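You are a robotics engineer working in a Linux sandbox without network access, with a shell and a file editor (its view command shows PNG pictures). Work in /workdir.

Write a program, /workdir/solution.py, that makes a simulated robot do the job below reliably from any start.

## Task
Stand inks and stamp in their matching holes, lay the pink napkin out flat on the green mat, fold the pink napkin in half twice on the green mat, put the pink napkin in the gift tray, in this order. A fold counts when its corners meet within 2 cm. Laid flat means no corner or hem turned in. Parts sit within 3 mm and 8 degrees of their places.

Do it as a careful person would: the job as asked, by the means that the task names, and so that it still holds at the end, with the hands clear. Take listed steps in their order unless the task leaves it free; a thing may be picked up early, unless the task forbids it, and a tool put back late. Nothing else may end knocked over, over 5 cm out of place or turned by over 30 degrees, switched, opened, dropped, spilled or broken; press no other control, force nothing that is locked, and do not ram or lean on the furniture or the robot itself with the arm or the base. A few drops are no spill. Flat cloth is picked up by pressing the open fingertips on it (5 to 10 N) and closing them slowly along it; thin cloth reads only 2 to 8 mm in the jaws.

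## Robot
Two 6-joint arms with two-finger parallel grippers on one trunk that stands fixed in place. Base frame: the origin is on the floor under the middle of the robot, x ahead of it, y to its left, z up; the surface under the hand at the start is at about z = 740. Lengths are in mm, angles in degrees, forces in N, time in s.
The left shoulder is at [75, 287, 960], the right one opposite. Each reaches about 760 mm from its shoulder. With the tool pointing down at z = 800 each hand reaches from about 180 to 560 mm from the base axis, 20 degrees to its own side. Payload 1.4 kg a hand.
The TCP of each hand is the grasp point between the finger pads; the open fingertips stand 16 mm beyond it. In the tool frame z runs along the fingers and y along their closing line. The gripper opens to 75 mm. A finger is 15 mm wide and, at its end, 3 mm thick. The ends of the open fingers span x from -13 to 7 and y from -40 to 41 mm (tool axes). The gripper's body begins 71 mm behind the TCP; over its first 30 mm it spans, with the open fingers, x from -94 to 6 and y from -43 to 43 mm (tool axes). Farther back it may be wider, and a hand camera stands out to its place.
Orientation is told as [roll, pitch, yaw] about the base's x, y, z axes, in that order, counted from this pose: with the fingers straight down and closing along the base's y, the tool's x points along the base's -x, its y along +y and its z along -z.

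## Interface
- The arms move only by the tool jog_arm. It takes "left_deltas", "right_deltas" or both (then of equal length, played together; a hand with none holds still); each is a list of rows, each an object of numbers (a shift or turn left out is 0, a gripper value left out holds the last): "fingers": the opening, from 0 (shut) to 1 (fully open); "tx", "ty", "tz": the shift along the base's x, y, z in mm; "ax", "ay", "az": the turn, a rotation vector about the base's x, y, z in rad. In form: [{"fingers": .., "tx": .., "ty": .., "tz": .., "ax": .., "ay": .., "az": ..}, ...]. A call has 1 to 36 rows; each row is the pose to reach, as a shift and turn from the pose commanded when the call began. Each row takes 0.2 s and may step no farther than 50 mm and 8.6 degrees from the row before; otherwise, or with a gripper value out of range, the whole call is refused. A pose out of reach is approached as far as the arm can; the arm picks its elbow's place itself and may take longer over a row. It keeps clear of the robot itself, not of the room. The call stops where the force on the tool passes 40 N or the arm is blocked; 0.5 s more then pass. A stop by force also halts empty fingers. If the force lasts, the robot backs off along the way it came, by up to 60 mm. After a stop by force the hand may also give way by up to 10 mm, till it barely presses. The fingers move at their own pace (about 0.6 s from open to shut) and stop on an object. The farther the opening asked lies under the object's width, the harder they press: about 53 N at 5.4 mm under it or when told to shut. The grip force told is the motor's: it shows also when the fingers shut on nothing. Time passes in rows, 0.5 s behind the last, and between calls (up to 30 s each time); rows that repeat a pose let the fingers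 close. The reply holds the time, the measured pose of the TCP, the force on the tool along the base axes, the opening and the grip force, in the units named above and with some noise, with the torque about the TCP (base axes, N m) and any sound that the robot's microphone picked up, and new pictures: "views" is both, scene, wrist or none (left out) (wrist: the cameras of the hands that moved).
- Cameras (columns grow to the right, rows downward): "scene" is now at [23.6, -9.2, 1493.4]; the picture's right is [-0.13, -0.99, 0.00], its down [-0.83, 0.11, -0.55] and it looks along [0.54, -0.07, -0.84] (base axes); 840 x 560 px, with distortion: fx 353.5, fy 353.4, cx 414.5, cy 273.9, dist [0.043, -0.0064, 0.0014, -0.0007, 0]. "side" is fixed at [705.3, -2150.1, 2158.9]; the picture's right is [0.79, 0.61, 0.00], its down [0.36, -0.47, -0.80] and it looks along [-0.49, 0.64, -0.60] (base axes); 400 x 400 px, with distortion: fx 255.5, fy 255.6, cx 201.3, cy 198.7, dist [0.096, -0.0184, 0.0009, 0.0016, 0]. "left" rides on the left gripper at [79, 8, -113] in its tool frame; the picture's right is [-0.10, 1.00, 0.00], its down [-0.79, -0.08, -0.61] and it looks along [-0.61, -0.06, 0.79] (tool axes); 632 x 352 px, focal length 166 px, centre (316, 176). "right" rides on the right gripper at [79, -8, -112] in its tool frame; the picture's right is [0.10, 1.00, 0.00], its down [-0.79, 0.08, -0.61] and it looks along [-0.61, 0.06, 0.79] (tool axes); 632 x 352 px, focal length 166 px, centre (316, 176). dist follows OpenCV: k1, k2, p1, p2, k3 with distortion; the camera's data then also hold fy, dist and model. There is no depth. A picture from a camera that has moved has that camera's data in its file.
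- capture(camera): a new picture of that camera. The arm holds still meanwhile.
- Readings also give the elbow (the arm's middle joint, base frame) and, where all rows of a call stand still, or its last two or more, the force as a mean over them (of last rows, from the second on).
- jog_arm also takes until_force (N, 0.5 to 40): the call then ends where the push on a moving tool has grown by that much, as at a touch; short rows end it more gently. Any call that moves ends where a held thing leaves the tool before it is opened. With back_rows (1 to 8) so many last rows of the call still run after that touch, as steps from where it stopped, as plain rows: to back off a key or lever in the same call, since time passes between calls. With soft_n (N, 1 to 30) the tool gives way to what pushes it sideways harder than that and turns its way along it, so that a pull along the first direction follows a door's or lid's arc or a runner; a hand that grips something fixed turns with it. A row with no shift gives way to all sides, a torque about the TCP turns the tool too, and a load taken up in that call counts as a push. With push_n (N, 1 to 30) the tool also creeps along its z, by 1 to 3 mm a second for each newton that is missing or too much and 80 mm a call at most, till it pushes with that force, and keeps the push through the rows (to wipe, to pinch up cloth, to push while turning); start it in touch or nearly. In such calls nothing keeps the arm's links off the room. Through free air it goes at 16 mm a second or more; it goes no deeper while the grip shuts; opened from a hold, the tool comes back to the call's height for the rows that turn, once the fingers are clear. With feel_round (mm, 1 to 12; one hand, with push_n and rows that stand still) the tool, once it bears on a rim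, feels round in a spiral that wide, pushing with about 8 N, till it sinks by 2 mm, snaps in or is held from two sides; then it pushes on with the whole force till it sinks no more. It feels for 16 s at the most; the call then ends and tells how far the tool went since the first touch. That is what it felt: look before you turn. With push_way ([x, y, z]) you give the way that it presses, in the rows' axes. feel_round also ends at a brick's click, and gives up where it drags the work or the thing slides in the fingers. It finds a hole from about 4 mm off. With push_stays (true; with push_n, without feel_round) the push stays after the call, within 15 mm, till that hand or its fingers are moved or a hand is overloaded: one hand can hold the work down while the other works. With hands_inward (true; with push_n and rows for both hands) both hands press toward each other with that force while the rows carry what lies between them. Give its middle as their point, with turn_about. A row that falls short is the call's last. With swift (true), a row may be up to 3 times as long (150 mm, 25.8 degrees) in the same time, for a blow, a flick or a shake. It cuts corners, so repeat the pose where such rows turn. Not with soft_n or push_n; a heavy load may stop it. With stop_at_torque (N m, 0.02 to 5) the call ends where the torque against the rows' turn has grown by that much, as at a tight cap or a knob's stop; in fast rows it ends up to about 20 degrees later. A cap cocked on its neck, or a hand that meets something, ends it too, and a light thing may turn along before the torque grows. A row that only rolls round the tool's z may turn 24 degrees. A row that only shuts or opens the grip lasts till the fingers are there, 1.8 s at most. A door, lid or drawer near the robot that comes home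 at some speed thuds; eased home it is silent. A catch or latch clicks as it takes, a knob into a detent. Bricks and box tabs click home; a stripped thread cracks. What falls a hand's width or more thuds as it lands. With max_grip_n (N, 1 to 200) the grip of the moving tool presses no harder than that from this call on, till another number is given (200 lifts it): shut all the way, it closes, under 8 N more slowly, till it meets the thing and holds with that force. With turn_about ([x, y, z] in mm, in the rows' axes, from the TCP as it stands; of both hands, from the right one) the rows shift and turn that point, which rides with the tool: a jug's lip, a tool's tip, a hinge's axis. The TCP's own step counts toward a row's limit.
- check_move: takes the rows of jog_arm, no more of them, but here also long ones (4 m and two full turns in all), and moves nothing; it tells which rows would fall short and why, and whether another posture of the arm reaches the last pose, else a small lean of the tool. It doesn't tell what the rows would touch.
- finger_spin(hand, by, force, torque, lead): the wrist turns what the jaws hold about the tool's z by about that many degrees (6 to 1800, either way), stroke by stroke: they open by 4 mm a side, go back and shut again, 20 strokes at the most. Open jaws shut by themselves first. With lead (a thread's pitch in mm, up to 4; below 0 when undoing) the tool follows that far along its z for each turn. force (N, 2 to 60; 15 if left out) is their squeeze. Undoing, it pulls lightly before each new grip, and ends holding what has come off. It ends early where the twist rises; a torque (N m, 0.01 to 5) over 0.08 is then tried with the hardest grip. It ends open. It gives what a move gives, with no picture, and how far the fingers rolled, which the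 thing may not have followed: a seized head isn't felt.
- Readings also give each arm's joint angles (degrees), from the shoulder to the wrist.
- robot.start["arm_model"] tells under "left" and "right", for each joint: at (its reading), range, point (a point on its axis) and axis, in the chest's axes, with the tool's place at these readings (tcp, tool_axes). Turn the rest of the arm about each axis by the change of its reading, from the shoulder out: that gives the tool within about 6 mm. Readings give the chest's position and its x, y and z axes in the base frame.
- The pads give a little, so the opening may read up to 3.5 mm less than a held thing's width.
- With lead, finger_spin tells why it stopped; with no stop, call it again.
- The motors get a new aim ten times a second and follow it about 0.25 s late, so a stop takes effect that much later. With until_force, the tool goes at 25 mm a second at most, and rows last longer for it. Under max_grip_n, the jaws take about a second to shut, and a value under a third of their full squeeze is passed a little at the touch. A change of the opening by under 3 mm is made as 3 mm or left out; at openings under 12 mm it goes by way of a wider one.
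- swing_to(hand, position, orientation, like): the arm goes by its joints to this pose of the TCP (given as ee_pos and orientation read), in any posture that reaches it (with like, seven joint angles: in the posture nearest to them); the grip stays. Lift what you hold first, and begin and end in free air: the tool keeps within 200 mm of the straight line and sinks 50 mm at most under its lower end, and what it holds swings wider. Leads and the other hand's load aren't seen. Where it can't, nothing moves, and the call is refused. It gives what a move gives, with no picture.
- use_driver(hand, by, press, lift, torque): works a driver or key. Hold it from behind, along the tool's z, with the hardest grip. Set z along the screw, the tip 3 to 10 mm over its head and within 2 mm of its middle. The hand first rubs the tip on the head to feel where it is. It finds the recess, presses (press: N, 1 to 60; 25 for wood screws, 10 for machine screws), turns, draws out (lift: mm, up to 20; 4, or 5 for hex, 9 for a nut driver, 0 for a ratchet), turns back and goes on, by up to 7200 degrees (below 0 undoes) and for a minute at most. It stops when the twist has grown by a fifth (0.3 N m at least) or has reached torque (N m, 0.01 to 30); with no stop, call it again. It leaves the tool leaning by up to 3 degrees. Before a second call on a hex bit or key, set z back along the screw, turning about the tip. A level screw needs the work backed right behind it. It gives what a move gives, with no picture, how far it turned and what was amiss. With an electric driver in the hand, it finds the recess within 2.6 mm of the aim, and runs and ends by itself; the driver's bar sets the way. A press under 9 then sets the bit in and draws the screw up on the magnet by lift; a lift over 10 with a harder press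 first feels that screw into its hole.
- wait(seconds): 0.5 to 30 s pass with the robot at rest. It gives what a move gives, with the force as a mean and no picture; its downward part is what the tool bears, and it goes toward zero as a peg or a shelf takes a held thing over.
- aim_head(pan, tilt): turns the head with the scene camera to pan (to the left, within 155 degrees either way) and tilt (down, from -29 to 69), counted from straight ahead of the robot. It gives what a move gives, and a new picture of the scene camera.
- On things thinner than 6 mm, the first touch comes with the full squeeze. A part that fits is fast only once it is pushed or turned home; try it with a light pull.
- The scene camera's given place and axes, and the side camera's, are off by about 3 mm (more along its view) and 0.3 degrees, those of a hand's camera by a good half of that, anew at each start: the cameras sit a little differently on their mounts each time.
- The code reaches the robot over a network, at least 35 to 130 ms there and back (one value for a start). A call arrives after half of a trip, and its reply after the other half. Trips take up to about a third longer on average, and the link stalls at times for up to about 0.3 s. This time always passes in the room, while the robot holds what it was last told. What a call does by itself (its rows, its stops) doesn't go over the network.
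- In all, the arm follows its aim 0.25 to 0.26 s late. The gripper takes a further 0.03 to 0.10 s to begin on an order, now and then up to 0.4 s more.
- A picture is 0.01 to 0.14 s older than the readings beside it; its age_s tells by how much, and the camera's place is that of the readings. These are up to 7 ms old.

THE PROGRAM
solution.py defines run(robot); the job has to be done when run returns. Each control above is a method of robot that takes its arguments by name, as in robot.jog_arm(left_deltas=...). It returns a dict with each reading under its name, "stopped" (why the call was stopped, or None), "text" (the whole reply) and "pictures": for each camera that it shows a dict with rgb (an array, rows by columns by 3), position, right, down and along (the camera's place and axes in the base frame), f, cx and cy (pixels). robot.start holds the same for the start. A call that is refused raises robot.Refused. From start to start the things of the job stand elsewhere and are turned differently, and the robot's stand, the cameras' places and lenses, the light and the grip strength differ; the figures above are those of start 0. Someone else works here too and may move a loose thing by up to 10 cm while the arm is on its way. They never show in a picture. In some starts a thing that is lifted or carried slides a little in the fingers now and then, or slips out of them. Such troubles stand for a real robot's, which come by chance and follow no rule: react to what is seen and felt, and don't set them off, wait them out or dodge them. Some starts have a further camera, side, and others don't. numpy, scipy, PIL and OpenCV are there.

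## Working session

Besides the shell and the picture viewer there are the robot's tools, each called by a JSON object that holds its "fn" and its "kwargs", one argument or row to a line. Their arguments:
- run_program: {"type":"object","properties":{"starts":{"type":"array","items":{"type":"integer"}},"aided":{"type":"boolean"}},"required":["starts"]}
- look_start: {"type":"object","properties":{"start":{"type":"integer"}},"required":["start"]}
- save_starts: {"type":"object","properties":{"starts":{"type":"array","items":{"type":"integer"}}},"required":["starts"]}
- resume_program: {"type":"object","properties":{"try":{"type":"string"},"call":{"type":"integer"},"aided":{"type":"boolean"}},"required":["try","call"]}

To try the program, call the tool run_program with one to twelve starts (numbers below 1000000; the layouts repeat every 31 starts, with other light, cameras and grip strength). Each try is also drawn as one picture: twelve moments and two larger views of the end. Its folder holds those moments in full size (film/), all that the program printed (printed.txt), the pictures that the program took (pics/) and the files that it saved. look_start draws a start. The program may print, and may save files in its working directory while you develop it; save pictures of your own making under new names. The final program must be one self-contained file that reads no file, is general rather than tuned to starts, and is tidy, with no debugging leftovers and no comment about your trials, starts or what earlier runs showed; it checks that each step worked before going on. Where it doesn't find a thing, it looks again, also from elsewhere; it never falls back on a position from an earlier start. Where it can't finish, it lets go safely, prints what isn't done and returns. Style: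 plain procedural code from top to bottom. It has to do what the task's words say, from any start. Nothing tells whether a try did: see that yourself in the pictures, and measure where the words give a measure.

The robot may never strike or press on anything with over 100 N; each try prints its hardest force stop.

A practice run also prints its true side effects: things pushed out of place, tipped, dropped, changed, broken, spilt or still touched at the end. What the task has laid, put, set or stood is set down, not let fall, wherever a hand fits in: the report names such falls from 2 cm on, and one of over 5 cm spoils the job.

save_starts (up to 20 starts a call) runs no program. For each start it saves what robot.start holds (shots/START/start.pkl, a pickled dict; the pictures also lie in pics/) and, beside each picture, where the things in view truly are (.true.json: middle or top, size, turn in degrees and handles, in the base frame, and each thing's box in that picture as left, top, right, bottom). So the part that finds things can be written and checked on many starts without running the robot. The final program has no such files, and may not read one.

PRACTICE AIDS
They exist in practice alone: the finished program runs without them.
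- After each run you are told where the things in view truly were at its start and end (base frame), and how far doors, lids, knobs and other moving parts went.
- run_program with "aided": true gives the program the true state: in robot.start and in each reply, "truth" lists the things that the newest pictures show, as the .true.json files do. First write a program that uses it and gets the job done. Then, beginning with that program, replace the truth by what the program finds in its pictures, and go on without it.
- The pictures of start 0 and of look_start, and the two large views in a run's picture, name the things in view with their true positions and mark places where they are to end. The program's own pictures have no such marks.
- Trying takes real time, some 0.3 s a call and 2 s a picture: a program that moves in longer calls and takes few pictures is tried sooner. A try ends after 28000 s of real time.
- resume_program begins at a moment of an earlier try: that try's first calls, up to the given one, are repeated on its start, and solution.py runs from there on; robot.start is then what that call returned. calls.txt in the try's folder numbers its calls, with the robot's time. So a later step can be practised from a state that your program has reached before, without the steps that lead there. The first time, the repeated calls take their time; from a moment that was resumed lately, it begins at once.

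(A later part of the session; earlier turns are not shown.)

{"fn": "run_program", "kwargs": {
  "starts": [2,4,7,11,16,5],
  "aided": true
}}

```text
start 2: the program ran to its end; ended at 1416 s after 800 calls; force stops 0; side effects: none; picture: runs/024_start2/film.png
truly, at the start (base frame, mm): gift tray middle [388.0, 220.0, 754.0], turned -149.0 degrees; blue ink bottle middle [219.0, -226.0, 769.0], turned 35.0 degrees; red ink bottle middle [311.0, -356.0, 769.0], turned 108.0 degrees; yellow ink bottle middle [404.0, -383.0, 769.0], turned -34.0 degrees; green ink bottle middle [259.0, -396.0, 769.0], turned 0.0 degrees; snowflake stamp middle [424.0, -454.0, 767.0], turned 18.0 degrees; pink napkin middle [561.0, -326.0, 756.0], its own corners [[530.0, -233.0, 744.0], [513.0, -313.0, 741.0], [552.0, -492.0, 741.0], [644.0, -270.0, 741.0]], 32% lying open; green mat top [425.0, -100.0, 742.0], turned -90.0 degrees; gift tray top [405.0, 194.0, 746.0], turned -149.0 degrees
truly, at the end (base frame, mm): gift tray middle [377.0, 218.0, 754.0], turned -144.0 degrees; blue ink bottle middle [380.0, 352.0, 773.0], turned -173.0 degrees; red ink bottle middle [348.0, 328.0, 773.0], turned -107.0 degrees; yellow ink bottle middle [317.0, 306.0, 773.0], turned 114.0 degrees; green ink bottle middle [285.0, 282.0, 773.0], turned 155.0 degrees; snowflake stamp middle [252.0, 258.0, 771.0], turned -178.0 degrees; pink napkin middle [433.0, -124.0, 745.0], its own corners [[357.0, -274.0, 745.0], [359.0, 30.0, 743.0], [363.0, 28.0, 745.0], [378.0, -266.0, 743.0]], 49% lying open; green mat top [425.0, -100.0, 742.0], turned -90.0 degrees; gift tray top [395.0, 193.0, 746.0], turned -144.0 degrees; green album page middle [347.0, -615.0, 755.0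], turned -87.0 degrees
.2])] [array([3. , 2.2])] [0.0]
[800 1416s r2356] fold2 open 0.49 top 755.0 [[357, -274, 745], [359, 30, 743], [363, 28, 745], [378, -266, 743]] 
[800 1416s r2356] RESULT fold2 [304 294   4  22 302 296] [159 316 158 309] [161 317] 222 {'taut': 9, 'opening': 26, 'drag': 35, 'inset': 18, 'turn': 90}

start 4: the program ran to its end; ended at 1627 s after 904 calls; force stops 0; side effects: none; picture: runs/024_start4/film.png
truly, at the start (base frame, mm): gift tray middle [388.0, 236.0, 754.0], turned -106.0 degrees; blue ink bottle middle [435.0, -433.0, 769.0], turned 65.0 degrees; red ink bottle middle [354.0, -455.0, 769.0], turned -106.0 degrees; yellow ink bottle middle [290.0, -471.0, 769.0], turned -139.0 degrees; green ink bottle middle [312.0, -333.0, 769.0], turned 13.0 degrees; snowflake stamp middle [221.0, -222.0, 767.0], turned -95.0 degrees; pink napkin middle [548.0, -344.0, 757.0], its own corners [[505.0, -264.0, 743.0], [503.0, -348.0, 741.0], [618.0, -449.0, 741.0], [654.0, -279.0, 741.0]], 30% lying open; green mat top [425.0, -100.0, 742.0], turned -90.0 degrees; gift tray top [418.0, 228.0, 745.0], turned -106.0 degrees
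truly, at the end (base frame, mm): gift tray middle [374.0, 244.0, 753.0], turned -108.0 degrees; blue ink bottle middle [298.0, 352.0, 773.0], turned -177.0 degrees; red ink bottle middle [286.0, 315.0, 773.0], turned -56.0 degrees; yellow ink bottle middle [274.0, 278.0, 773.0], turned -84.0 degrees; green ink bottle middle [262.0, 240.0, 773.0], turned 175.0 degrees; snowflake stamp middle [249.0, 202.0, 771.0], turned -138.0 degrees; pink napkin middle [405.0, 220.0, 760.0], its own corners [[305.0, 184.0, 762.0], [403.0, 197.0, 771.0], [356.0, 163.0, 746.0], [367.0, 239.0, 749.0]], 21% lying open; green mat top [425.0, -100.0, 742.0], turned -90.0 degrees; gift tray top [403.0, 234.0, 745.0], turned -108.0 degrees; green album page middle [346.0, -615.0, 755.0], turned -87.0 degrees
[[305, 184, 762], [403, 197, 771], [356, 163, 746], [367, 239, 749]] 
[904 1627s r3230] RESULT tray [99 76 63 83 57 59] [167 115 134 168] [160 174] 143 {'taut': 4, 'opening': 36, 'drag': 35, 'inset': 18, 'turn': 90}
[904 1627s r3230] IN [[78, -47], [35, 42], [82, 7], [6, -5]] [762. 771. 746. 749.]

start 7: the program ran to its end; ended at 1945 s after 1086 calls; force stops 0; side effects: none; picture: runs/024_start7/film.png
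truly, at the start (base frame, mm): gift tray middle [400.0, 173.0, 755.0], turned -148.0 degrees; blue ink bottle middle [247.0, -486.0, 769.0], turned 172.0 degrees; red ink bottle middle [430.0, -325.0, 769.0], turned -28.0 degrees; yellow ink bottle middle [239.0, -354.0, 769.0], turned -112.0 degrees; green ink bottle middle [340.0, -326.0, 769.0], turned -33.0 degrees; snowflake stamp middle [443.0, -449.0, 767.0], turned -119.0 degrees; pink napkin middle [564.0, -265.0, 757.0], its own corners [[543.0, -188.0, 743.0], [534.0, -283.0, 741.0], [627.0, -395.0, 741.0], [656.0, -207.0, 742.0]], 28% lying open; green mat top [425.0, -50.0, 742.0], turned -90.0 degrees; gift tray top [417.0, 147.0, 746.0], turned -148.0 degrees; green album page middle [346.0, -565.0, 755.0], turned -87.0 degrees; purple album page middle [432.0, -565.0, 755.0], turned -88.0 degrees; ribbed drying rest middle [435.0, -565.0, 746.0], turned -90.0 degrees; red album page middle [518.0, -565.0, 755.0], turned -91.0 degrees
truly, at the end (base frame, mm): gift tray middle [390.0, 268.0, 754.0], turned -144.0 degrees; blue ink bottle middle [393.0, 402.0, 773.0], turned -37.0 degrees; red ink bottle middle [362.0, 379.0, 773.0], turned 106.0 degrees; yellow ink bottle middle [330.0, 356.0, 773.0], turned 40.0 degrees; green ink bottle middle [299.0, 333.0, 773.0], turned 110.0 degrees; snowflake stamp middle [265.0, 309.0, 771.0], turned 43.0 degrees; pink napkin middle [397.0, -86.0, 744.0], its own corners [[523.0, -209.0, 779.0], [245.0, -240.0, 743.0], [245.0, 73.0, 748.0], [533.0, 45.0, 761.0]], 92% lying open; green mat top [425.0, -50.0, 742.0], turned -90.0 degrees; gift tray top [409.0, 243.0, 746.0], turned -144.0 degrees; green album page middle [346.0, -565.0, 755.0], turned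 -87.0 degrees; purple album page middle [432.0, -565.0, 755.0], turned -88.0 degrees
[694, 27, 827]] 
Traceback (most recent call last):
  File "solution.py", line 1774, in run
    line=lay_flat(S);checkpoint(S,'flat%d'%k)
  File "solution.py", line 1644, in lay_flat
    raise Trouble('the napkin does not come to lie flat')
<run_path>.Trouble: the napkin does not come to lie flat

start 11: the program ran to its end; ended at 2202 s after 1236 calls; force stops 5, the hardest at 40 N; side effects: none; picture: runs/024_start11/film.png
truly, at the start (base frame, mm): gift tray middle [479.0, 272.0, 755.0], turned -105.0 degrees; blue ink bottle middle [481.0, -333.0, 769.0], turned -167.0 degrees; red ink bottle middle [375.0, -333.0, 769.0], turned 103.0 degrees; yellow ink bottle middle [283.0, -252.0, 769.0], turned 163.0 degrees; green ink bottle middle [399.0, -273.0, 769.0], turned -94.0 degrees; snowflake stamp middle [241.0, -376.0, 767.0], turned -6.0 degrees; pink napkin middle [539.0, -152.0, 758.0], its own corners [[510.0, -65.0, 744.0], [503.0, -162.0, 741.0], [554.0, -315.0, 741.0], [601.0, -90.0, 743.0]], 28% lying open; green mat top [425.0, 50.0, 742.0], turned -90.0 degrees; gift tray top [509.0, 263.0, 746.0], turned -105.0 degrees; green album page middle [346.0, -465.0, 755.0], turned -87.0 degrees; purple album page middle [432.0, -465.0, 755.0], turned -88.0 degrees; ribbed drying rest middle [435.0, -465.0, 746.0], turned -90.0 degrees; red album page middle [518.0, -465.0, 755.0], turned -91.0 degrees
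truly, at the end (base frame, mm): gift tray middle [464.0, 330.0, 754.0], turned -106.0 degrees; blue ink bottle middle [384.0, 437.0, 773.0], turned -56.0 degrees; red ink bottle middle [374.0, 400.0, 774.0], turned -91.0 degrees; yellow ink bottle middle [363.0, 362.0, 774.0], turned 176.0 degrees; green ink bottle middle [353.0, 324.0, 774.0], turned -80.0 degrees; snowflake stamp middle [341.0, 285.0, 773.0], turned 80.0 degrees; pink napkin middle [509.0, 327.0, 762.0], its own corners [[463.0, 402.0, 747.0], [489.0, 380.0, 745.0], [556.0, 296.0, 746.0], [587.0, 401.0, 766.0]], 22% lying open; green mat top [425.0, 50.0, 742.0], turned -90.0 degrees; gift tray top [494.0, 322.0, 745.0], turned -106.0 degrees; green album page middle [346.0, -465.0, 755.0], turned -87.0 degrees; purple album page middle [432.0, -465.0, 755.0], turned -88.0 degrees; ribbed drying rest middle [435.0, -465.0, 746.0], turned -90.0 degrees; white album page middle [346.0, -603.0, 755.0], turned -89.0 degrees
 747], [489, 380, 745], [556, 296, 746], [587, 401, 766]] 
[1236 2202s r4597] RESULT tray [ 34 111 107 125 141 102] [125 205 167 162] [220 149] 150 {'taut': 4, 'opening': 26, 'drag': 55, 'inset': 4, 'turn': 0}
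[1236 2202s r4597] IN [[-68, -20], [-54, 10], [7, 97], [-102, 98]] [747. 745. 746. 766.]

start 16: the program ran to its end; ended at 1710 s after 919 calls; force stops 0; side effects: none; picture: runs/024_start16/film.png
truly, at the start (base frame, mm): gift tray middle [562.0, 263.0, 755.0], turned -112.0 degrees; blue ink bottle middle [468.0, -217.0, 769.0], turned -6.0 degrees; red ink bottle middle [319.0, -198.0, 769.0], turned 97.0 degrees; yellow ink bottle middle [367.0, -384.0, 769.0], turned 146.0 degrees; green ink bottle middle [473.0, -301.0, 769.0], turned 11.0 degrees; snowflake stamp middle [387.0, -248.0, 767.0], turned 132.0 degrees; pink napkin middle [651.0, -212.0, 758.0], its own corners [[600.0, -136.0, 744.0], [611.0, -222.0, 741.0], [736.0, -324.0, 741.0], [669.0, -125.0, 743.0]], 28% lying open; green mat top [525.0, 50.0, 742.0], turned -90.0 degrees; gift tray top [590.0, 251.0, 746.0], turned -112.0 degrees; green album page middle [446.0, -465.0, 755.0], turned -87.0 degrees
truly, at the end (base frame, mm): gift tray middle [555.0, 349.0, 754.0], turned -113.0 degrees; blue ink bottle middle [489.0, 465.0, 773.0], turned 78.0 degrees; red ink bottle middle [474.0, 429.0, 774.0], turned -134.0 degrees; yellow ink bottle middle [459.0, 392.0, 774.0], turned 165.0 degrees; green ink bottle middle [443.0, 356.0, 774.0], turned 23.0 degrees; snowflake stamp middle [428.0, 318.0, 772.0], turned -160.0 degrees; pink napkin middle [612.0, 358.0, 761.0], its own corners [[533.0, 372.0, 758.0], [592.0, 433.0, 769.0], [599.0, 285.0, 750.0], [640.0, 296.0, 749.0]], 21% lying open; green mat top [525.0, 50.0, 742.0], turned -90.0 degrees; gift tray top [584.0, 337.0, 745.0], turned -113.0 degrees; green album page middle [446.0, -465.0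, 755.0], turned -87.0 degrees
72, 758], [592, 433, 769], [599, 285, 750], [640, 296, 749]] 
[919 1710s r3162] RESULT tray [ 85  42 149 131 109 146] [163 136 183 205] [186 178] 152 {'taut': 9, 'opening': 36, 'drag': 55, 'inset': 30, 'turn': 0}
[919 1710s r3162] IN [[-12, -29], [-91, 1], [41, 65], [15, 98]] [758. 769. 750. 749.]

start 5: the program ran to its end; ended at 1187 s after 763 calls; force stops 0; side effects: none; picture: runs/024_start5/film.png
truly, at the start (base frame, mm): gift tray middle [440.0, 441.0, 754.0], turned -171.0 degrees; blue ink bottle middle [275.0, -201.0, 769.0], turned -77.0 degrees; red ink bottle middle [406.0, -221.0, 769.0], turned -121.0 degrees; yellow ink bottle middle [370.0, -312.0, 769.0], turned 100.0 degrees; green ink bottle middle [299.0, -318.0, 769.0], turned 144.0 degrees; snowflake stamp middle [328.0, -230.0, 767.0], turned -169.0 degrees; pink napkin middle [574.0, -107.0, 759.0], its own corners [[539.0, -14.0, 743.0], [517.0, -111.0, 741.0], [622.0, -247.0, 741.0], [688.0, -46.0, 741.0]], 35% lying open; green mat top [425.0, 100.0, 742.0], turned -90.0 degrees; gift tray top [445.0, 410.0, 745.0], turned -171.0 degrees; green album page middle [346.0, -415.0, 755.0], turned -87.0 degrees; purple album page middle [432.0, -415.0, 755.0], turned -88.0 degrees; ribbed drying rest middle [435.0, -415.0, 746.0], turned -90.0 degrees; red album page middle [518.0, -415.0, 755.0], turned -91.0 degrees
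truly, at the end (base frame, mm): gift tray middle [435.0, 438.0, 754.0], turned -170.0 degrees; blue ink bottle middle [496.0, 557.0, 773.0], turned 57.0 degrees; red ink bottle middle [457.0, 550.0, 773.0], turned -5.0 degrees; yellow ink bottle middle [419.0, 543.0, 773.0], turned -136.0 degrees; green ink bottle middle [381.0, 536.0, 773.0], turned -79.0 degrees; snowflake stamp middle [340.0, 529.0, 771.0], turned -96.0 degrees; pink napkin middle [441.0, 440.0, 756.0], its own corners [[362.0, 480.0, 745.0], [415.0, 413.0, 746.0], [371.0, 432.0, 746.0], [382.0, 437.0, 756.0]], 23% lying open; green mat top [425.0, 100.0, 742.0], turned -90.0 degrees; gift tray top [441.0, 407.0, 745.0], turned -170.0 degrees; green album page middle [346.0, -415.0, 755.0], turned -87.0 degrees; purple album page middle [432.0, -415.0, 755.0], turned -88.0 degrees; white album page middle [346.0, -553.0, 755.0], turned -89.0 degrees; ribbed drying rest middle [435.0, -415.0, 746.0], turned -90.0 degrees; album front cover middle [436.0, -553.0, 756.0], turned -92.0 degrees
 0.229 rough inf
Traceback (most recent call last):
  File "solution.py", line 1774, in run
    line=lay_flat(S);checkpoint(S,'flat%d'%k)
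  File "solution.py", line 1644, in lay_flat
    raise Trouble('the napkin does not come to lie flat')
<run_path>.Trouble: the napkin does not come to lie flat
```

```bash
cd /workdir; ls dev runs | head -80; wc -l dev/p*.py; for s in 2 4 7 11 16 5; do echo "=== $s"; grep -E "RESULT|IN |stopped|SETBACK|NOTE" runs/024_start$s/printed.txt | cut -c1-260 | head -30; done
```

```text
dev:
an1.py
an2.py
an2b.py
an3.py
an4.py
build.py
exp1.py
exp10.py
exp11.py
exp12.py
exp13.py
exp14.py
exp15.py
exp16.py
exp2.py
exp3.py
exp4.py
exp5.py
exp6.py
exp7.py
exp8.py
exp9.py
explib.py
explib_old.py
fit_003_start1.pkl
fit_003_start13.pkl
harness.py
kin.py
kin0.py
lib.py
matfit.py
mock.py
p1_base.py
p2_see.py
p3_parts.py
p4_cloth.py
p5_fold.py
pk.py
rect.py
t1.py
t10.py
t11.py
t12.py
t13.py
t14.py
t15.py
t16.py
t17.py
t18.py
t19.py
t2.py
t3.py
t4.py
t5.py
t6.py
t7.py
t8.py
t9.py
tv.py

runs:
002_start2
003_start1
003_start13
004_start2
005_start2
006_start2
007_start2
008_start2
009_start2
010_start2
011_start0
011_start10
011_start3
011_start7
012_start0
013_start12
013_start3
014_start12
  588 dev/p1_base.py
  166 dev/p2_see.py
  404 dev/p3_parts.py
  486 dev/p4_cloth.py
   51 dev/p5_fold.py
   18 dev/pk.py
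 1713 total
=== 2
NOTE 230 ["left hand out of reach, approached as far as the arm can: row 2 (row 2: the arm would meet the robot's body; short by 3.0 mm and 1.0 degrees)"]
NOTE 296 ["left hand out of reach, approached as far as the arm can: row 2 (row 2: the arm would meet the robot's body; short by 4.0 mm and 0.0 degrees)"]
[306 453s r432] RESULT heap [119  81 183 240 259 137] edge 151 area 0.316 rough inf
[351 541s r629] RESULT open [251 118 316 250 287 357] edge 15 area 0.735 rough inf
[369 582s r703] RESULT spread [298 304 307 307 435 424] edge 14 area 0.969 rough 9.7
[380 603s r726] RESULT pull [313 310 305 315 439 439] edge 10 area 1.002 rough 4.4
[398 644s r782] RESULT fold1 [  5   9 307 312 308 311] [157 317 160 313] [320 160] 223 {'taut': 4, 'opening': 36, 'drag': 35, 'inset': 4, 'turn': 0}
[414 671s r829] RESULT fold2 [151 177  22 122 166 155] [217 230 184 209] [221 210] 180 {'taut': 4, 'opening': 36, 'drag': 35, 'inset': 4, 'turn': 0}
[433 708s r899] RESULT tray [185 152   8  97 187 154] [219 166 146 104] [243 140] 145 {'taut': 4, 'opening': 36, 'drag': 35, 'inset': 4, 'turn': 0}
[433 708s r899] IN [[-94, 133], [-52, -47], [-44, -47], [-3, 98]] [747. 746. 745. 749.]
stopped: stopped in row 3 (left hand): the held thing left the tool; the commanded pose is now the measured one
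[452 741s r1010] RESULT out [125 105  30  60 125  79] edge 178 area 0.298 rough inf
[494 822s r1196] RESULT open [286 282 311 280 410 409] edge 22 area 0.863 rough 42.9
stopped: stopped in row 5 (left hand): the held thing left the tool; the commanded pose is now the measured one
[514 875s r1301] RESULT spread [307 293 299 293 433 409] edge 25 area 0.966 rough 13.4
[526 897s r1327] RESULT pull [310 307 302 304 435 429] edge 20 area 0.986 rough 7.0
[538 916s r1348] RESULT pull [307 305 298 305 437 422] edge 22 area 0.983 rough 6.3
[556 958s r1421] RESULT fold1 [ 21   7 303 314 314 303] [162 318 159 317] [320 162] 225 {'taut': 9, 'opening': 26, 'drag': 35, 'inset': 18, 'turn': 90}
[569 987s r1491] RESULT fold2 [129 172  24 256 107 160] [201 183 154 180] [222 192] 170 {'taut': 9, 'opening': 26, 'drag': 35, 'inset': 18, 'turn': 90}
stopped: stopped in row 4 (left hand): the held thing left the tool; the commanded pose is now the measured one
[590 1028s r1610] RESULT tray [181  59 127 109  63  72] [163 146 109 219] [142 214] 148 {'taut': 9, 'opening': 26, 'drag': 35, 'inset': 18, 'turn': 90}
[590 1028s r1610] IN [[11, -69], [51, 104], [39, -22], [33, 35]] [778. 747. 746. 759.]
[608 1064s r1702] RESULT out [ 21  79 100  25  36  99] edge 195 area 0.279 rough inf
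[684 1191s r1986] RESULT open [256 255 154 279 293 369] edge 128 area 0.659 rough inf
stopped: stopped in row 6 (left hand): the held thing left the tool; the commanded pose is now the measured one
[727 1275s r2171] RESULT open [233 306 216 212 359 319] edge 27 area 0.785 rough inf
[745 1312s r2232] RESULT spread [304 311 298 300 426 432] edge 21 area 0.977 rough 8.9
[757 1335s r2253] RESULT pull [305 308 309 299 432 432] edge 22 area 0.991 rough 7.1
[769 1354s r2269] RESULT pull [305 312 309 302 433 435] edge 14 area 0.997 rough 4.4
[786 1390s r2318] RESULT fold1 [308 296   5  22 305 299] [156 320 159 312] [160 320] 223 {'taut': 9, 'opening': 26, 'drag': 35, 'inset': 18, 'turn': 90}
=== 4
[322 475s r460] RESULT heap [149  84 153 173 216 166] edge 161 area 0.284 rough inf
[360 560s r659] RESULT open [293 285 113 226 239 339] edge 76 area 0.769 rough inf
[389 620s r756] RESULT open [276 270  51  16 262  44] edge 118 area 0.287 rough inf
stopped: stopped in row 5 (right hand): the held thing left the tool; the commanded pose is now the measured one
stopped: stopped in row 6 (left hand): the held thing left the tool; the commanded pose is now the measured one
[476 789s r1183] RESULT open [116 143 157 174  75 247] edge 209 area 0.316 rough inf
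NOTE 477 ['right hand out of reach, approached as far as the arm can: row 17 (row 17: the arm is stretched; short by 18.0 mm and 1.0 degrees)']
[480 799s r1193] RESULT open [116 143 157 174  75 247] edge 207 area 0.316 rough inf
[551 932s r1560] RESULT open [245 245 194 202 367 247] edge 105 area 0.630 rough inf
stopped: stopped in row 5 (right hand): the held thing left the tool; the commanded pose is now the measured one
stopped: stopped in row 1 (right hand): the held thing left the tool; the commanded pose is now the measured one
[569 978s r1635] RESULT open [229 239 196 204 357 246] edge 157 area 0.617 rough inf
stopped: stopped in row 6 (left hand): the held thing left the tool; the commanded pose is now the measured one
[677 1164s r2099] RESULT open [233 126 176 180  55 356] edge 178 area 0.240 rough inf
[732 1284s r2362] RESULT open [275 206 201 297 350 331] edge 84 area 0.650 rough inf
[745 1312s r2398] RESULT open [276 204 205 290 351 327] edge 82 area 0.634 rough inf
[809 1443s r2800] RESULT open [245 288 221 199 390 267] edge 78 area 0.810 rough 59.4
[827 1485s r2900] RESULT spread [298 301 288 298 441 397] edge 62 area 0.952 rough 14.9
[839 1509s r2943] RESULT pull [311 295 296 311 442 415] edge 35 area 0.983 rough 11.5
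[851 1529s r2971] RESULT pull [313 302 308 310 443 428] edge 18 area 0.994 rough 6.4
[869 1567s r3053] RESULT fold1 [308 312  13  16 316 304] [159 319 162 316] [320 163] 225 {'taut': 4, 'opening': 36, 'drag': 35, 'inset': 18, 'turn': 90}
[886 1597s r3128] RESULT fold2 [ 30 173  72 122  52 120] [178 220 147 150] [167 202] 163 {'taut': 4, 'opening': 36, 'drag': 35, 'inset': 18, 'turn': 90}
[904 1627s r3230] RESULT tray [99 76 63 83 57 59] [167 115 134 168] [160 174] 143 {'taut': 4, 'opening': 36, 'drag': 35, 'inset': 18, 'turn': 90}
[904 1627s r3230] IN [[78, -47], [35, 42], [82, 7], [6, -5]] [762. 771. 746. 749.]
=== 7
NOTE 285 ["left hand out of reach, approached as far as the arm can: row 1 (row 1: the arm would meet the robot's body; short by 4.0 mm and 1.0 degrees)"]
NOTE 287 ["left hand out of reach, approached as far as the arm can: row 4 (row 4: the arm would meet the robot's body; short by 3.0 mm and 1.0 degrees)"]
[309 458s r447] RESULT heap [114  95 145 190 223 143] edge 183 area 0.274 rough inf
stopped: stopped in row 5 (left hand): the held thing left the tool; the commanded pose is now the measured one
stopped: stopped in row 6 (left hand): the held thing left the tool; the commanded pose is now the measured one
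[364 568s r703] RESULT open [265 240 316 275 397 377] edge 22 area 0.860 rough 43.6
stopped: stopped in row 3 (right hand): the held thing left the tool; the commanded pose is now the measured one
stopped: stopped in row 4 (right hand): the held thing left the tool; the commanded pose is now the measured one
[383 606s r754] RESULT spread [274 223 294 281 391 366] edge 62 area 0.859 rough 44.0
[415 668s r903] RESULT open [118 131 280 291 409  19] edge 157 area 0.344 rough inf
[455 750s r1101] RESULT open [161 308 204 298 380 324] edge 12 area 0.782 rough inf
stopped: stopped in row 6 (right hand): the held thing left the tool; the commanded pose is now the measured one
[470 781s r1163] RESULT spread [171 288 220 294 382 315] edge 53 area 0.756 rough inf
[488 822s r1248] RESULT spread [276 312 307 267 439 378] edge 26 area 0.991 rough 21.6
[500 844s r1278] RESULT pull [275 303 314 277 441 381] edge 28 area 1.002 rough 20.7
[512 863s r1302] RESULT pull [278 302 315 274 444 379] edge 32 area 0.994 rough 20.4
[524 885s r1329] RESULT pull [276 308 312 276 444 381] edge 18 area 1.002 rough 20.5
[539 908s r1357] RESULT spread [277 292 308 272 436 374] edge 27 area 0.981 rough 21.6
[551 928s r1382] RESULT pull [280 291 313 276 438 379] edge 25 area 0.988 rough 21.5
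[563 950s r1406] RESULT pull [278 302 310 278 441 381] edge 15 area 1.006 rough 21.1
[575 969s r1426] RESULT pull [285 303 313 281 441 393] edge 18 area 1.008 rough 19.1
[589 996s r1470] RESULT spread [282 293 308 278 435 383] edge 24 area 0.987 rough 19.4
[601 1018s r1498] RESULT pull [280 302 312 279 439 388] edge 13 area 1.004 rough 19.3
[613 1037s r1523] RESULT pull [282 299 315 282 441 389] edge 21 area 1.002 rough 19.7
[624 1058s r1550] RESULT pull [281 304 313 284 441 392] edge 16 area 1.008 rough 19.4
stopped: stopped in row 2 (right hand): the held thing left the tool; the commanded pose is now the measured one
[643 1101s r1628] RESULT spread [282 313 300 282 439 391] edge 14 area 0.998 rough 20.3
[655 1124s r1653] RESULT pull [282 308 310 286 441 396] edge 17 area 1.012 rough 19.5
[667 1142s r1674] RESULT pull [283 310 315 282 444 395] edge 9 area 1.015 rough 19.8
[679 1164s r1699] RESULT pull [283 310 314 284 441 398] edge 14 area 1.017 rough 19.2
=== 11
[307 443s r430] RESULT heap [ 94  97 161 229 253 121] edge 142 area 0.279 rough inf
[324 481s r516] RESULT open [ 96 211 241 288 379 124] edge 148 area 0.404 rough inf
[360 555s r678] RESULT open [297 169 255 181 392 240] edge 81 area 0.775 rough inf
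stopped: stopped in row 4 (left hand): the held thing left the tool; the commanded pose is now the measured one
stopped: stopped in row 1 (right hand): the force on the tool passed its limit at 40 N (the readings are from after the stop); the commanded pose is now the measured one
stopped: stopped in row 3 (right hand): the force on the tool passed its limit at 40 N (the readings are from after the stop); the commanded pose is now the measured one
stopped: stopped in row 4 (right hand): the force on the tool passed its limit at 40 N (the readings are from after the stop); the commanded pose is now the measured one
[402 631s r831] RESULT open [228 190 309 278 348 354] edge 15 area 0.869 rough 42.5
stopped: stopped in row 6 (left hand): the held thing left the tool; the commanded pose is now the measured one
NOTE 418 ["right hand out of reach, approached as far as the arm can: row 3 (row 3: the arm would meet the robot's body; short by 8.0 mm and 1.0 degrees)"]
[424 678s r921] RESULT spread [309 306 315 310 442 434] edge 25 area 1.006 rough 7.4
[436 699s r941] RESULT pull [312 309 312 314 442 439] edge 21 area 1.019 rough 6.9
[448 718s r965] RESULT pull [309 311 315 315 444 439] edge 19 area 1.025 rough 5.2
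[463 747s r1005] RESULT fold1 [267 301 313 312 425 418] [306 317 277 312] [321 302] 302 {'taut': 9, 'opening': 36, 'drag': 35, 'inset': 30, 'turn': 0}
[464 747s r1006] RESULT fold1 [312 267 313 301 425 418] edge 9 area 0.939 rough 24.2
[476 768s r1030] RESULT pull [311 285 313 305 434 423] edge 7 area 0.968 rough 13.8
[488 790s r1052] RESULT pull [309 288 316 316 435 433] edge 16 area 0.993 rough 12.2
[500 811s r1074] RESULT pull [312 288 315 316 436 435] edge 16 area 0.999 rough 11.4
NOTE 513 ["right hand out of reach, approached as far as the arm can: row 3 (row 3: the arm would meet the robot's body; short by 6.0 mm and 1.0 degrees)"]
[519 851s r1144] RESULT spread [311 310 316 311 444 437] edge 15 area 1.015 rough 6.0
[536 887s r1208] RESULT fold1 [ 15   9 314 312 319 307] [163 318 165 321] [165 322] 228 {'taut': 9, 'opening': 36, 'drag': 55, 'inset': 30, 'turn': 0}
stopped: stopped in row 4 (left hand): the held thing left the tool; the commanded pose is now the measured one
[554 919s r1286] RESULT fold2 [146  68  44 130 134 112] [133 220 128 208] [143 238] 161 {'taut': 9, 'opening': 36, 'drag': 55, 'inset': 30, 'turn': 0}
[573 950s r1365] RESULT tray [178  26  62 130 146  73] [148 149 150 163] [167 169] 150 {'taut': 9, 'opening': 36, 'drag': 55, 'inset': 30, 'turn': 0}
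[573 950s r1365] IN [[57, 92], [-90, -7], [-32, -20], [-17, -14]] [747. 748. 767. 746.]
[590 986s r1469] RESULT out [219 141 145 148 148  95] edge 208 area 0.295 rough inf
stopped: stopped in row 2 (right hand): the force on the tool passed its limit at 40 N (the readings are from after the stop); the commanded pose is now the measured one
stopped: stopped in row 5 (right hand): the force on the tool passed its limit at 40 N (the readings are from after the stop); the commanded pose is now the measured one
[664 1122s r1821] RESULT open [198 210 132 125 300  21] edge 189 area 0.330 rough inf
[721 1234s r2081] RESULT open [272 276 286 138 385 283] edge 67 area 0.711 rough inf
=== 16
[313 458s r426] RESULT heap [ 69  86 161 209 232 113] edge 161 area 0.282 rough inf
stopped: stopped in row 6 (right hand): the held thing left the tool; the commanded pose is now the measured one
NOTE 363 ['left hand out of reach, approached as far as the arm can: row 13 (row 13: the arm would meet the other arm; short by 6.0 mm and 0.0 degrees)']
NOTE 365 ['left hand out of reach, approached as far as the arm can: row 1 (row 1: the arm would meet the other arm; short by 12.0 mm and 1.0 degrees)']
NOTE 369 ['left hand out of reach, approached as far as the arm can: row 13 (row 13: the arm would meet the other arm; short by 6.0 mm and 0.0 degrees)']
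NOTE 371 ['left hand out of reach, approached as far as the arm can: row 1 (row 1: the arm would meet the other arm; short by 11.0 mm and 1.0 degrees)']
[379 607s r766] RESULT open [250 152 225 234 313 292] edge 100 area 0.606 rough inf
[449 737s r1053] RESULT open [249 255 302 227 390 338] edge 21 area 0.891 rough 33.9
[467 776s r1119] RESULT spread [308 299 312 306 434 431] edge 13 area 0.977 rough 7.3
[479 799s r1152] RESULT pull [300 307 312 317 435 438] edge 8 area 0.996 rough 7.2
[490 818s r1176] RESULT pull [304 308 313 316 435 442] edge 24 area 1.004 rough 6.3
stopped: stopped in row 6 (left hand): the held thing left the tool; the commanded pose is now the measured one
[507 858s r1241] RESULT fold1 [266 272 310 310 407 413] [272 315 277 311] [317 278] 292 {'taut': 4, 'opening': 36, 'drag': 55, 'inset': 4, 'turn': 0}
[508 858s r1242] RESULT fold1 [310 266 310 272 407 413] edge 11 area 0.877 rough 38.2
[526 900s r1319] RESULT spread [310 298 311 308 435 432] edge 5 area 0.972 rough 8.9
[538 923s r1347] RESULT pull [304 308 309 314 439 434] edge 8 area 0.989 rough 6.6
[556 967s r1425] RESULT fold1 [ 10   5 311 314 315 310] [160 318 161 317] [319 162] 225 {'taut': 4, 'opening': 36, 'drag': 35, 'inset': 30, 'turn': 0}
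stopped: stopped in row 3 (left hand): the held thing left the tool; the commanded pose is now the measured one
stopped: stopped in row 5 (left hand): the held thing left the tool; the commanded pose is now the measured one
[577 1009s r1520] RESULT fold2 [125  99  57 136  87 150] [150 203 129 230] [155 258] 172 {'taut': 4, 'opening': 36, 'drag': 35, 'inset': 30, 'turn': 0}
[594 1041s r1611] RESULT tray [ 66  95  76  37 106  80] [142 154 136 256] [228 159] 156 {'taut': 4, 'opening': 36, 'drag': 35, 'inset': 30, 'turn': 0}
[594 1041s r1611] IN [[-92, 85], [-86, 28], [-23, 4], [-56, 93]] [748. 781. 746. 746.]
stopped: stopped in row 6 (left hand): the held thing left the tool; the commanded pose is now the measured one
[614 1085s r1716] RESULT out [147  69  77  45 122 118] edge 188 area 0.293 rough inf
NOTE 651 ['left hand out of reach, approached as far as the arm can: row 13 (row 13: the arm would meet the other arm; short by 38.0 mm and 2.0 degrees)']
NOTE 655 ['left hand out of reach, approached as far as the arm can: row 13 (row 13: the arm would meet the other arm; short by 26.0 mm and 1.0 degrees)']
[663 1182s r1926] RESULT open [204 164 279 262 313 318] edge 104 area 0.731 rough inf
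NOTE 698 ['left hand out of reach, approached as far as the arm can: row 13 (row 13: the arm would meet the other arm; short by 12.0 mm and 1.0 degrees)']
NOTE 702 ['left hand out of reach, approached as far as the arm can: row 13 (row 13: the arm would meet the other arm; short by 25.0 mm and 1.0 degrees)']
[710 1274s r2133] RESULT open [206 209 220 189 283 299] edge 71 area 0.689 rough inf
=== 5
[83 137s r124] SETBACK blue
[87 145s r133] SETBACK blue
[91 153s r143] SETBACK blue
[214 326s r310] SETBACK green
[225 340s r322] SETBACK green
[236 355s r334] SETBACK green
[270 402s r376] SETBACK brown
[274 410s r385] SETBACK brown
[298 449s r425] SETBACK brown
[302 457s r434] SETBACK blue
[306 465s r443] SETBACK blue
[310 473s r450] SETBACK blue
[321 488s r461] SETBACK green
[332 502s r474] SETBACK green
[419 628s r604] SETBACK green
[423 637s r613] SETBACK brown
[505 768s r732] SETBACK blue
[521 803s r755] SETBACK blue
[537 836s r775] RESULT heap [152  99 171 211 247 182] edge 164 area 0.341 rough inf
[619 983s r1107] RESULT open [313 240 271 191 348 375] edge 28 area 0.769 rough inf
[634 1006s r1139] RESULT spread [298 235 275 192 338 375] edge 41 area 0.758 rough inf
[652 1043s r1212] RESULT spread [310 310 307 301 435 433] edge 16 area 0.984 rough 6.4
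[670 1084s r1283] RESULT fold1 [  9  12 313 306 310 309] [161 318 157 314] [321 161] 224 {'taut': 9, 'opening': 36, 'drag': 55, 'inset': 30, 'turn': 0}
[687 1113s r1348] RESULT fold2 [134  31 176  10  41 145] [200 173  84 208] [184 194] 160 {'taut': 9, 'opening': 36, 'drag': 55, 'inset': 30, 'turn': 0}
[705 1148s r1460] RESULT tray [85 14 47 49 50 43] [116 169 192 203] [172 186] 149 {'taut': 9, 'opening': 36, 'drag': 55, 'inset': 30, 'turn': 0}
[705 1148s r1460] IN [[63, -55], [23, 20], [64, -5], [54, -8]] [745. 746. 746. 756.]
[719 1170s r1519] RESULT out [47 85 47 12 48 40] edge 217 area 0.229 rough inf
[720 1170s r1520] RESULT open [47 85 47 12 48 40] edge 217 area 0.228 rough inf
[721 1170s r1522] RESULT open [47 85 47 12 48 40] edge 216 area 0.228 rough inf
[722 1170s r1524] RESULT open [47 85 47 12 48 40] edge 216 area 0.229 rough inf
```

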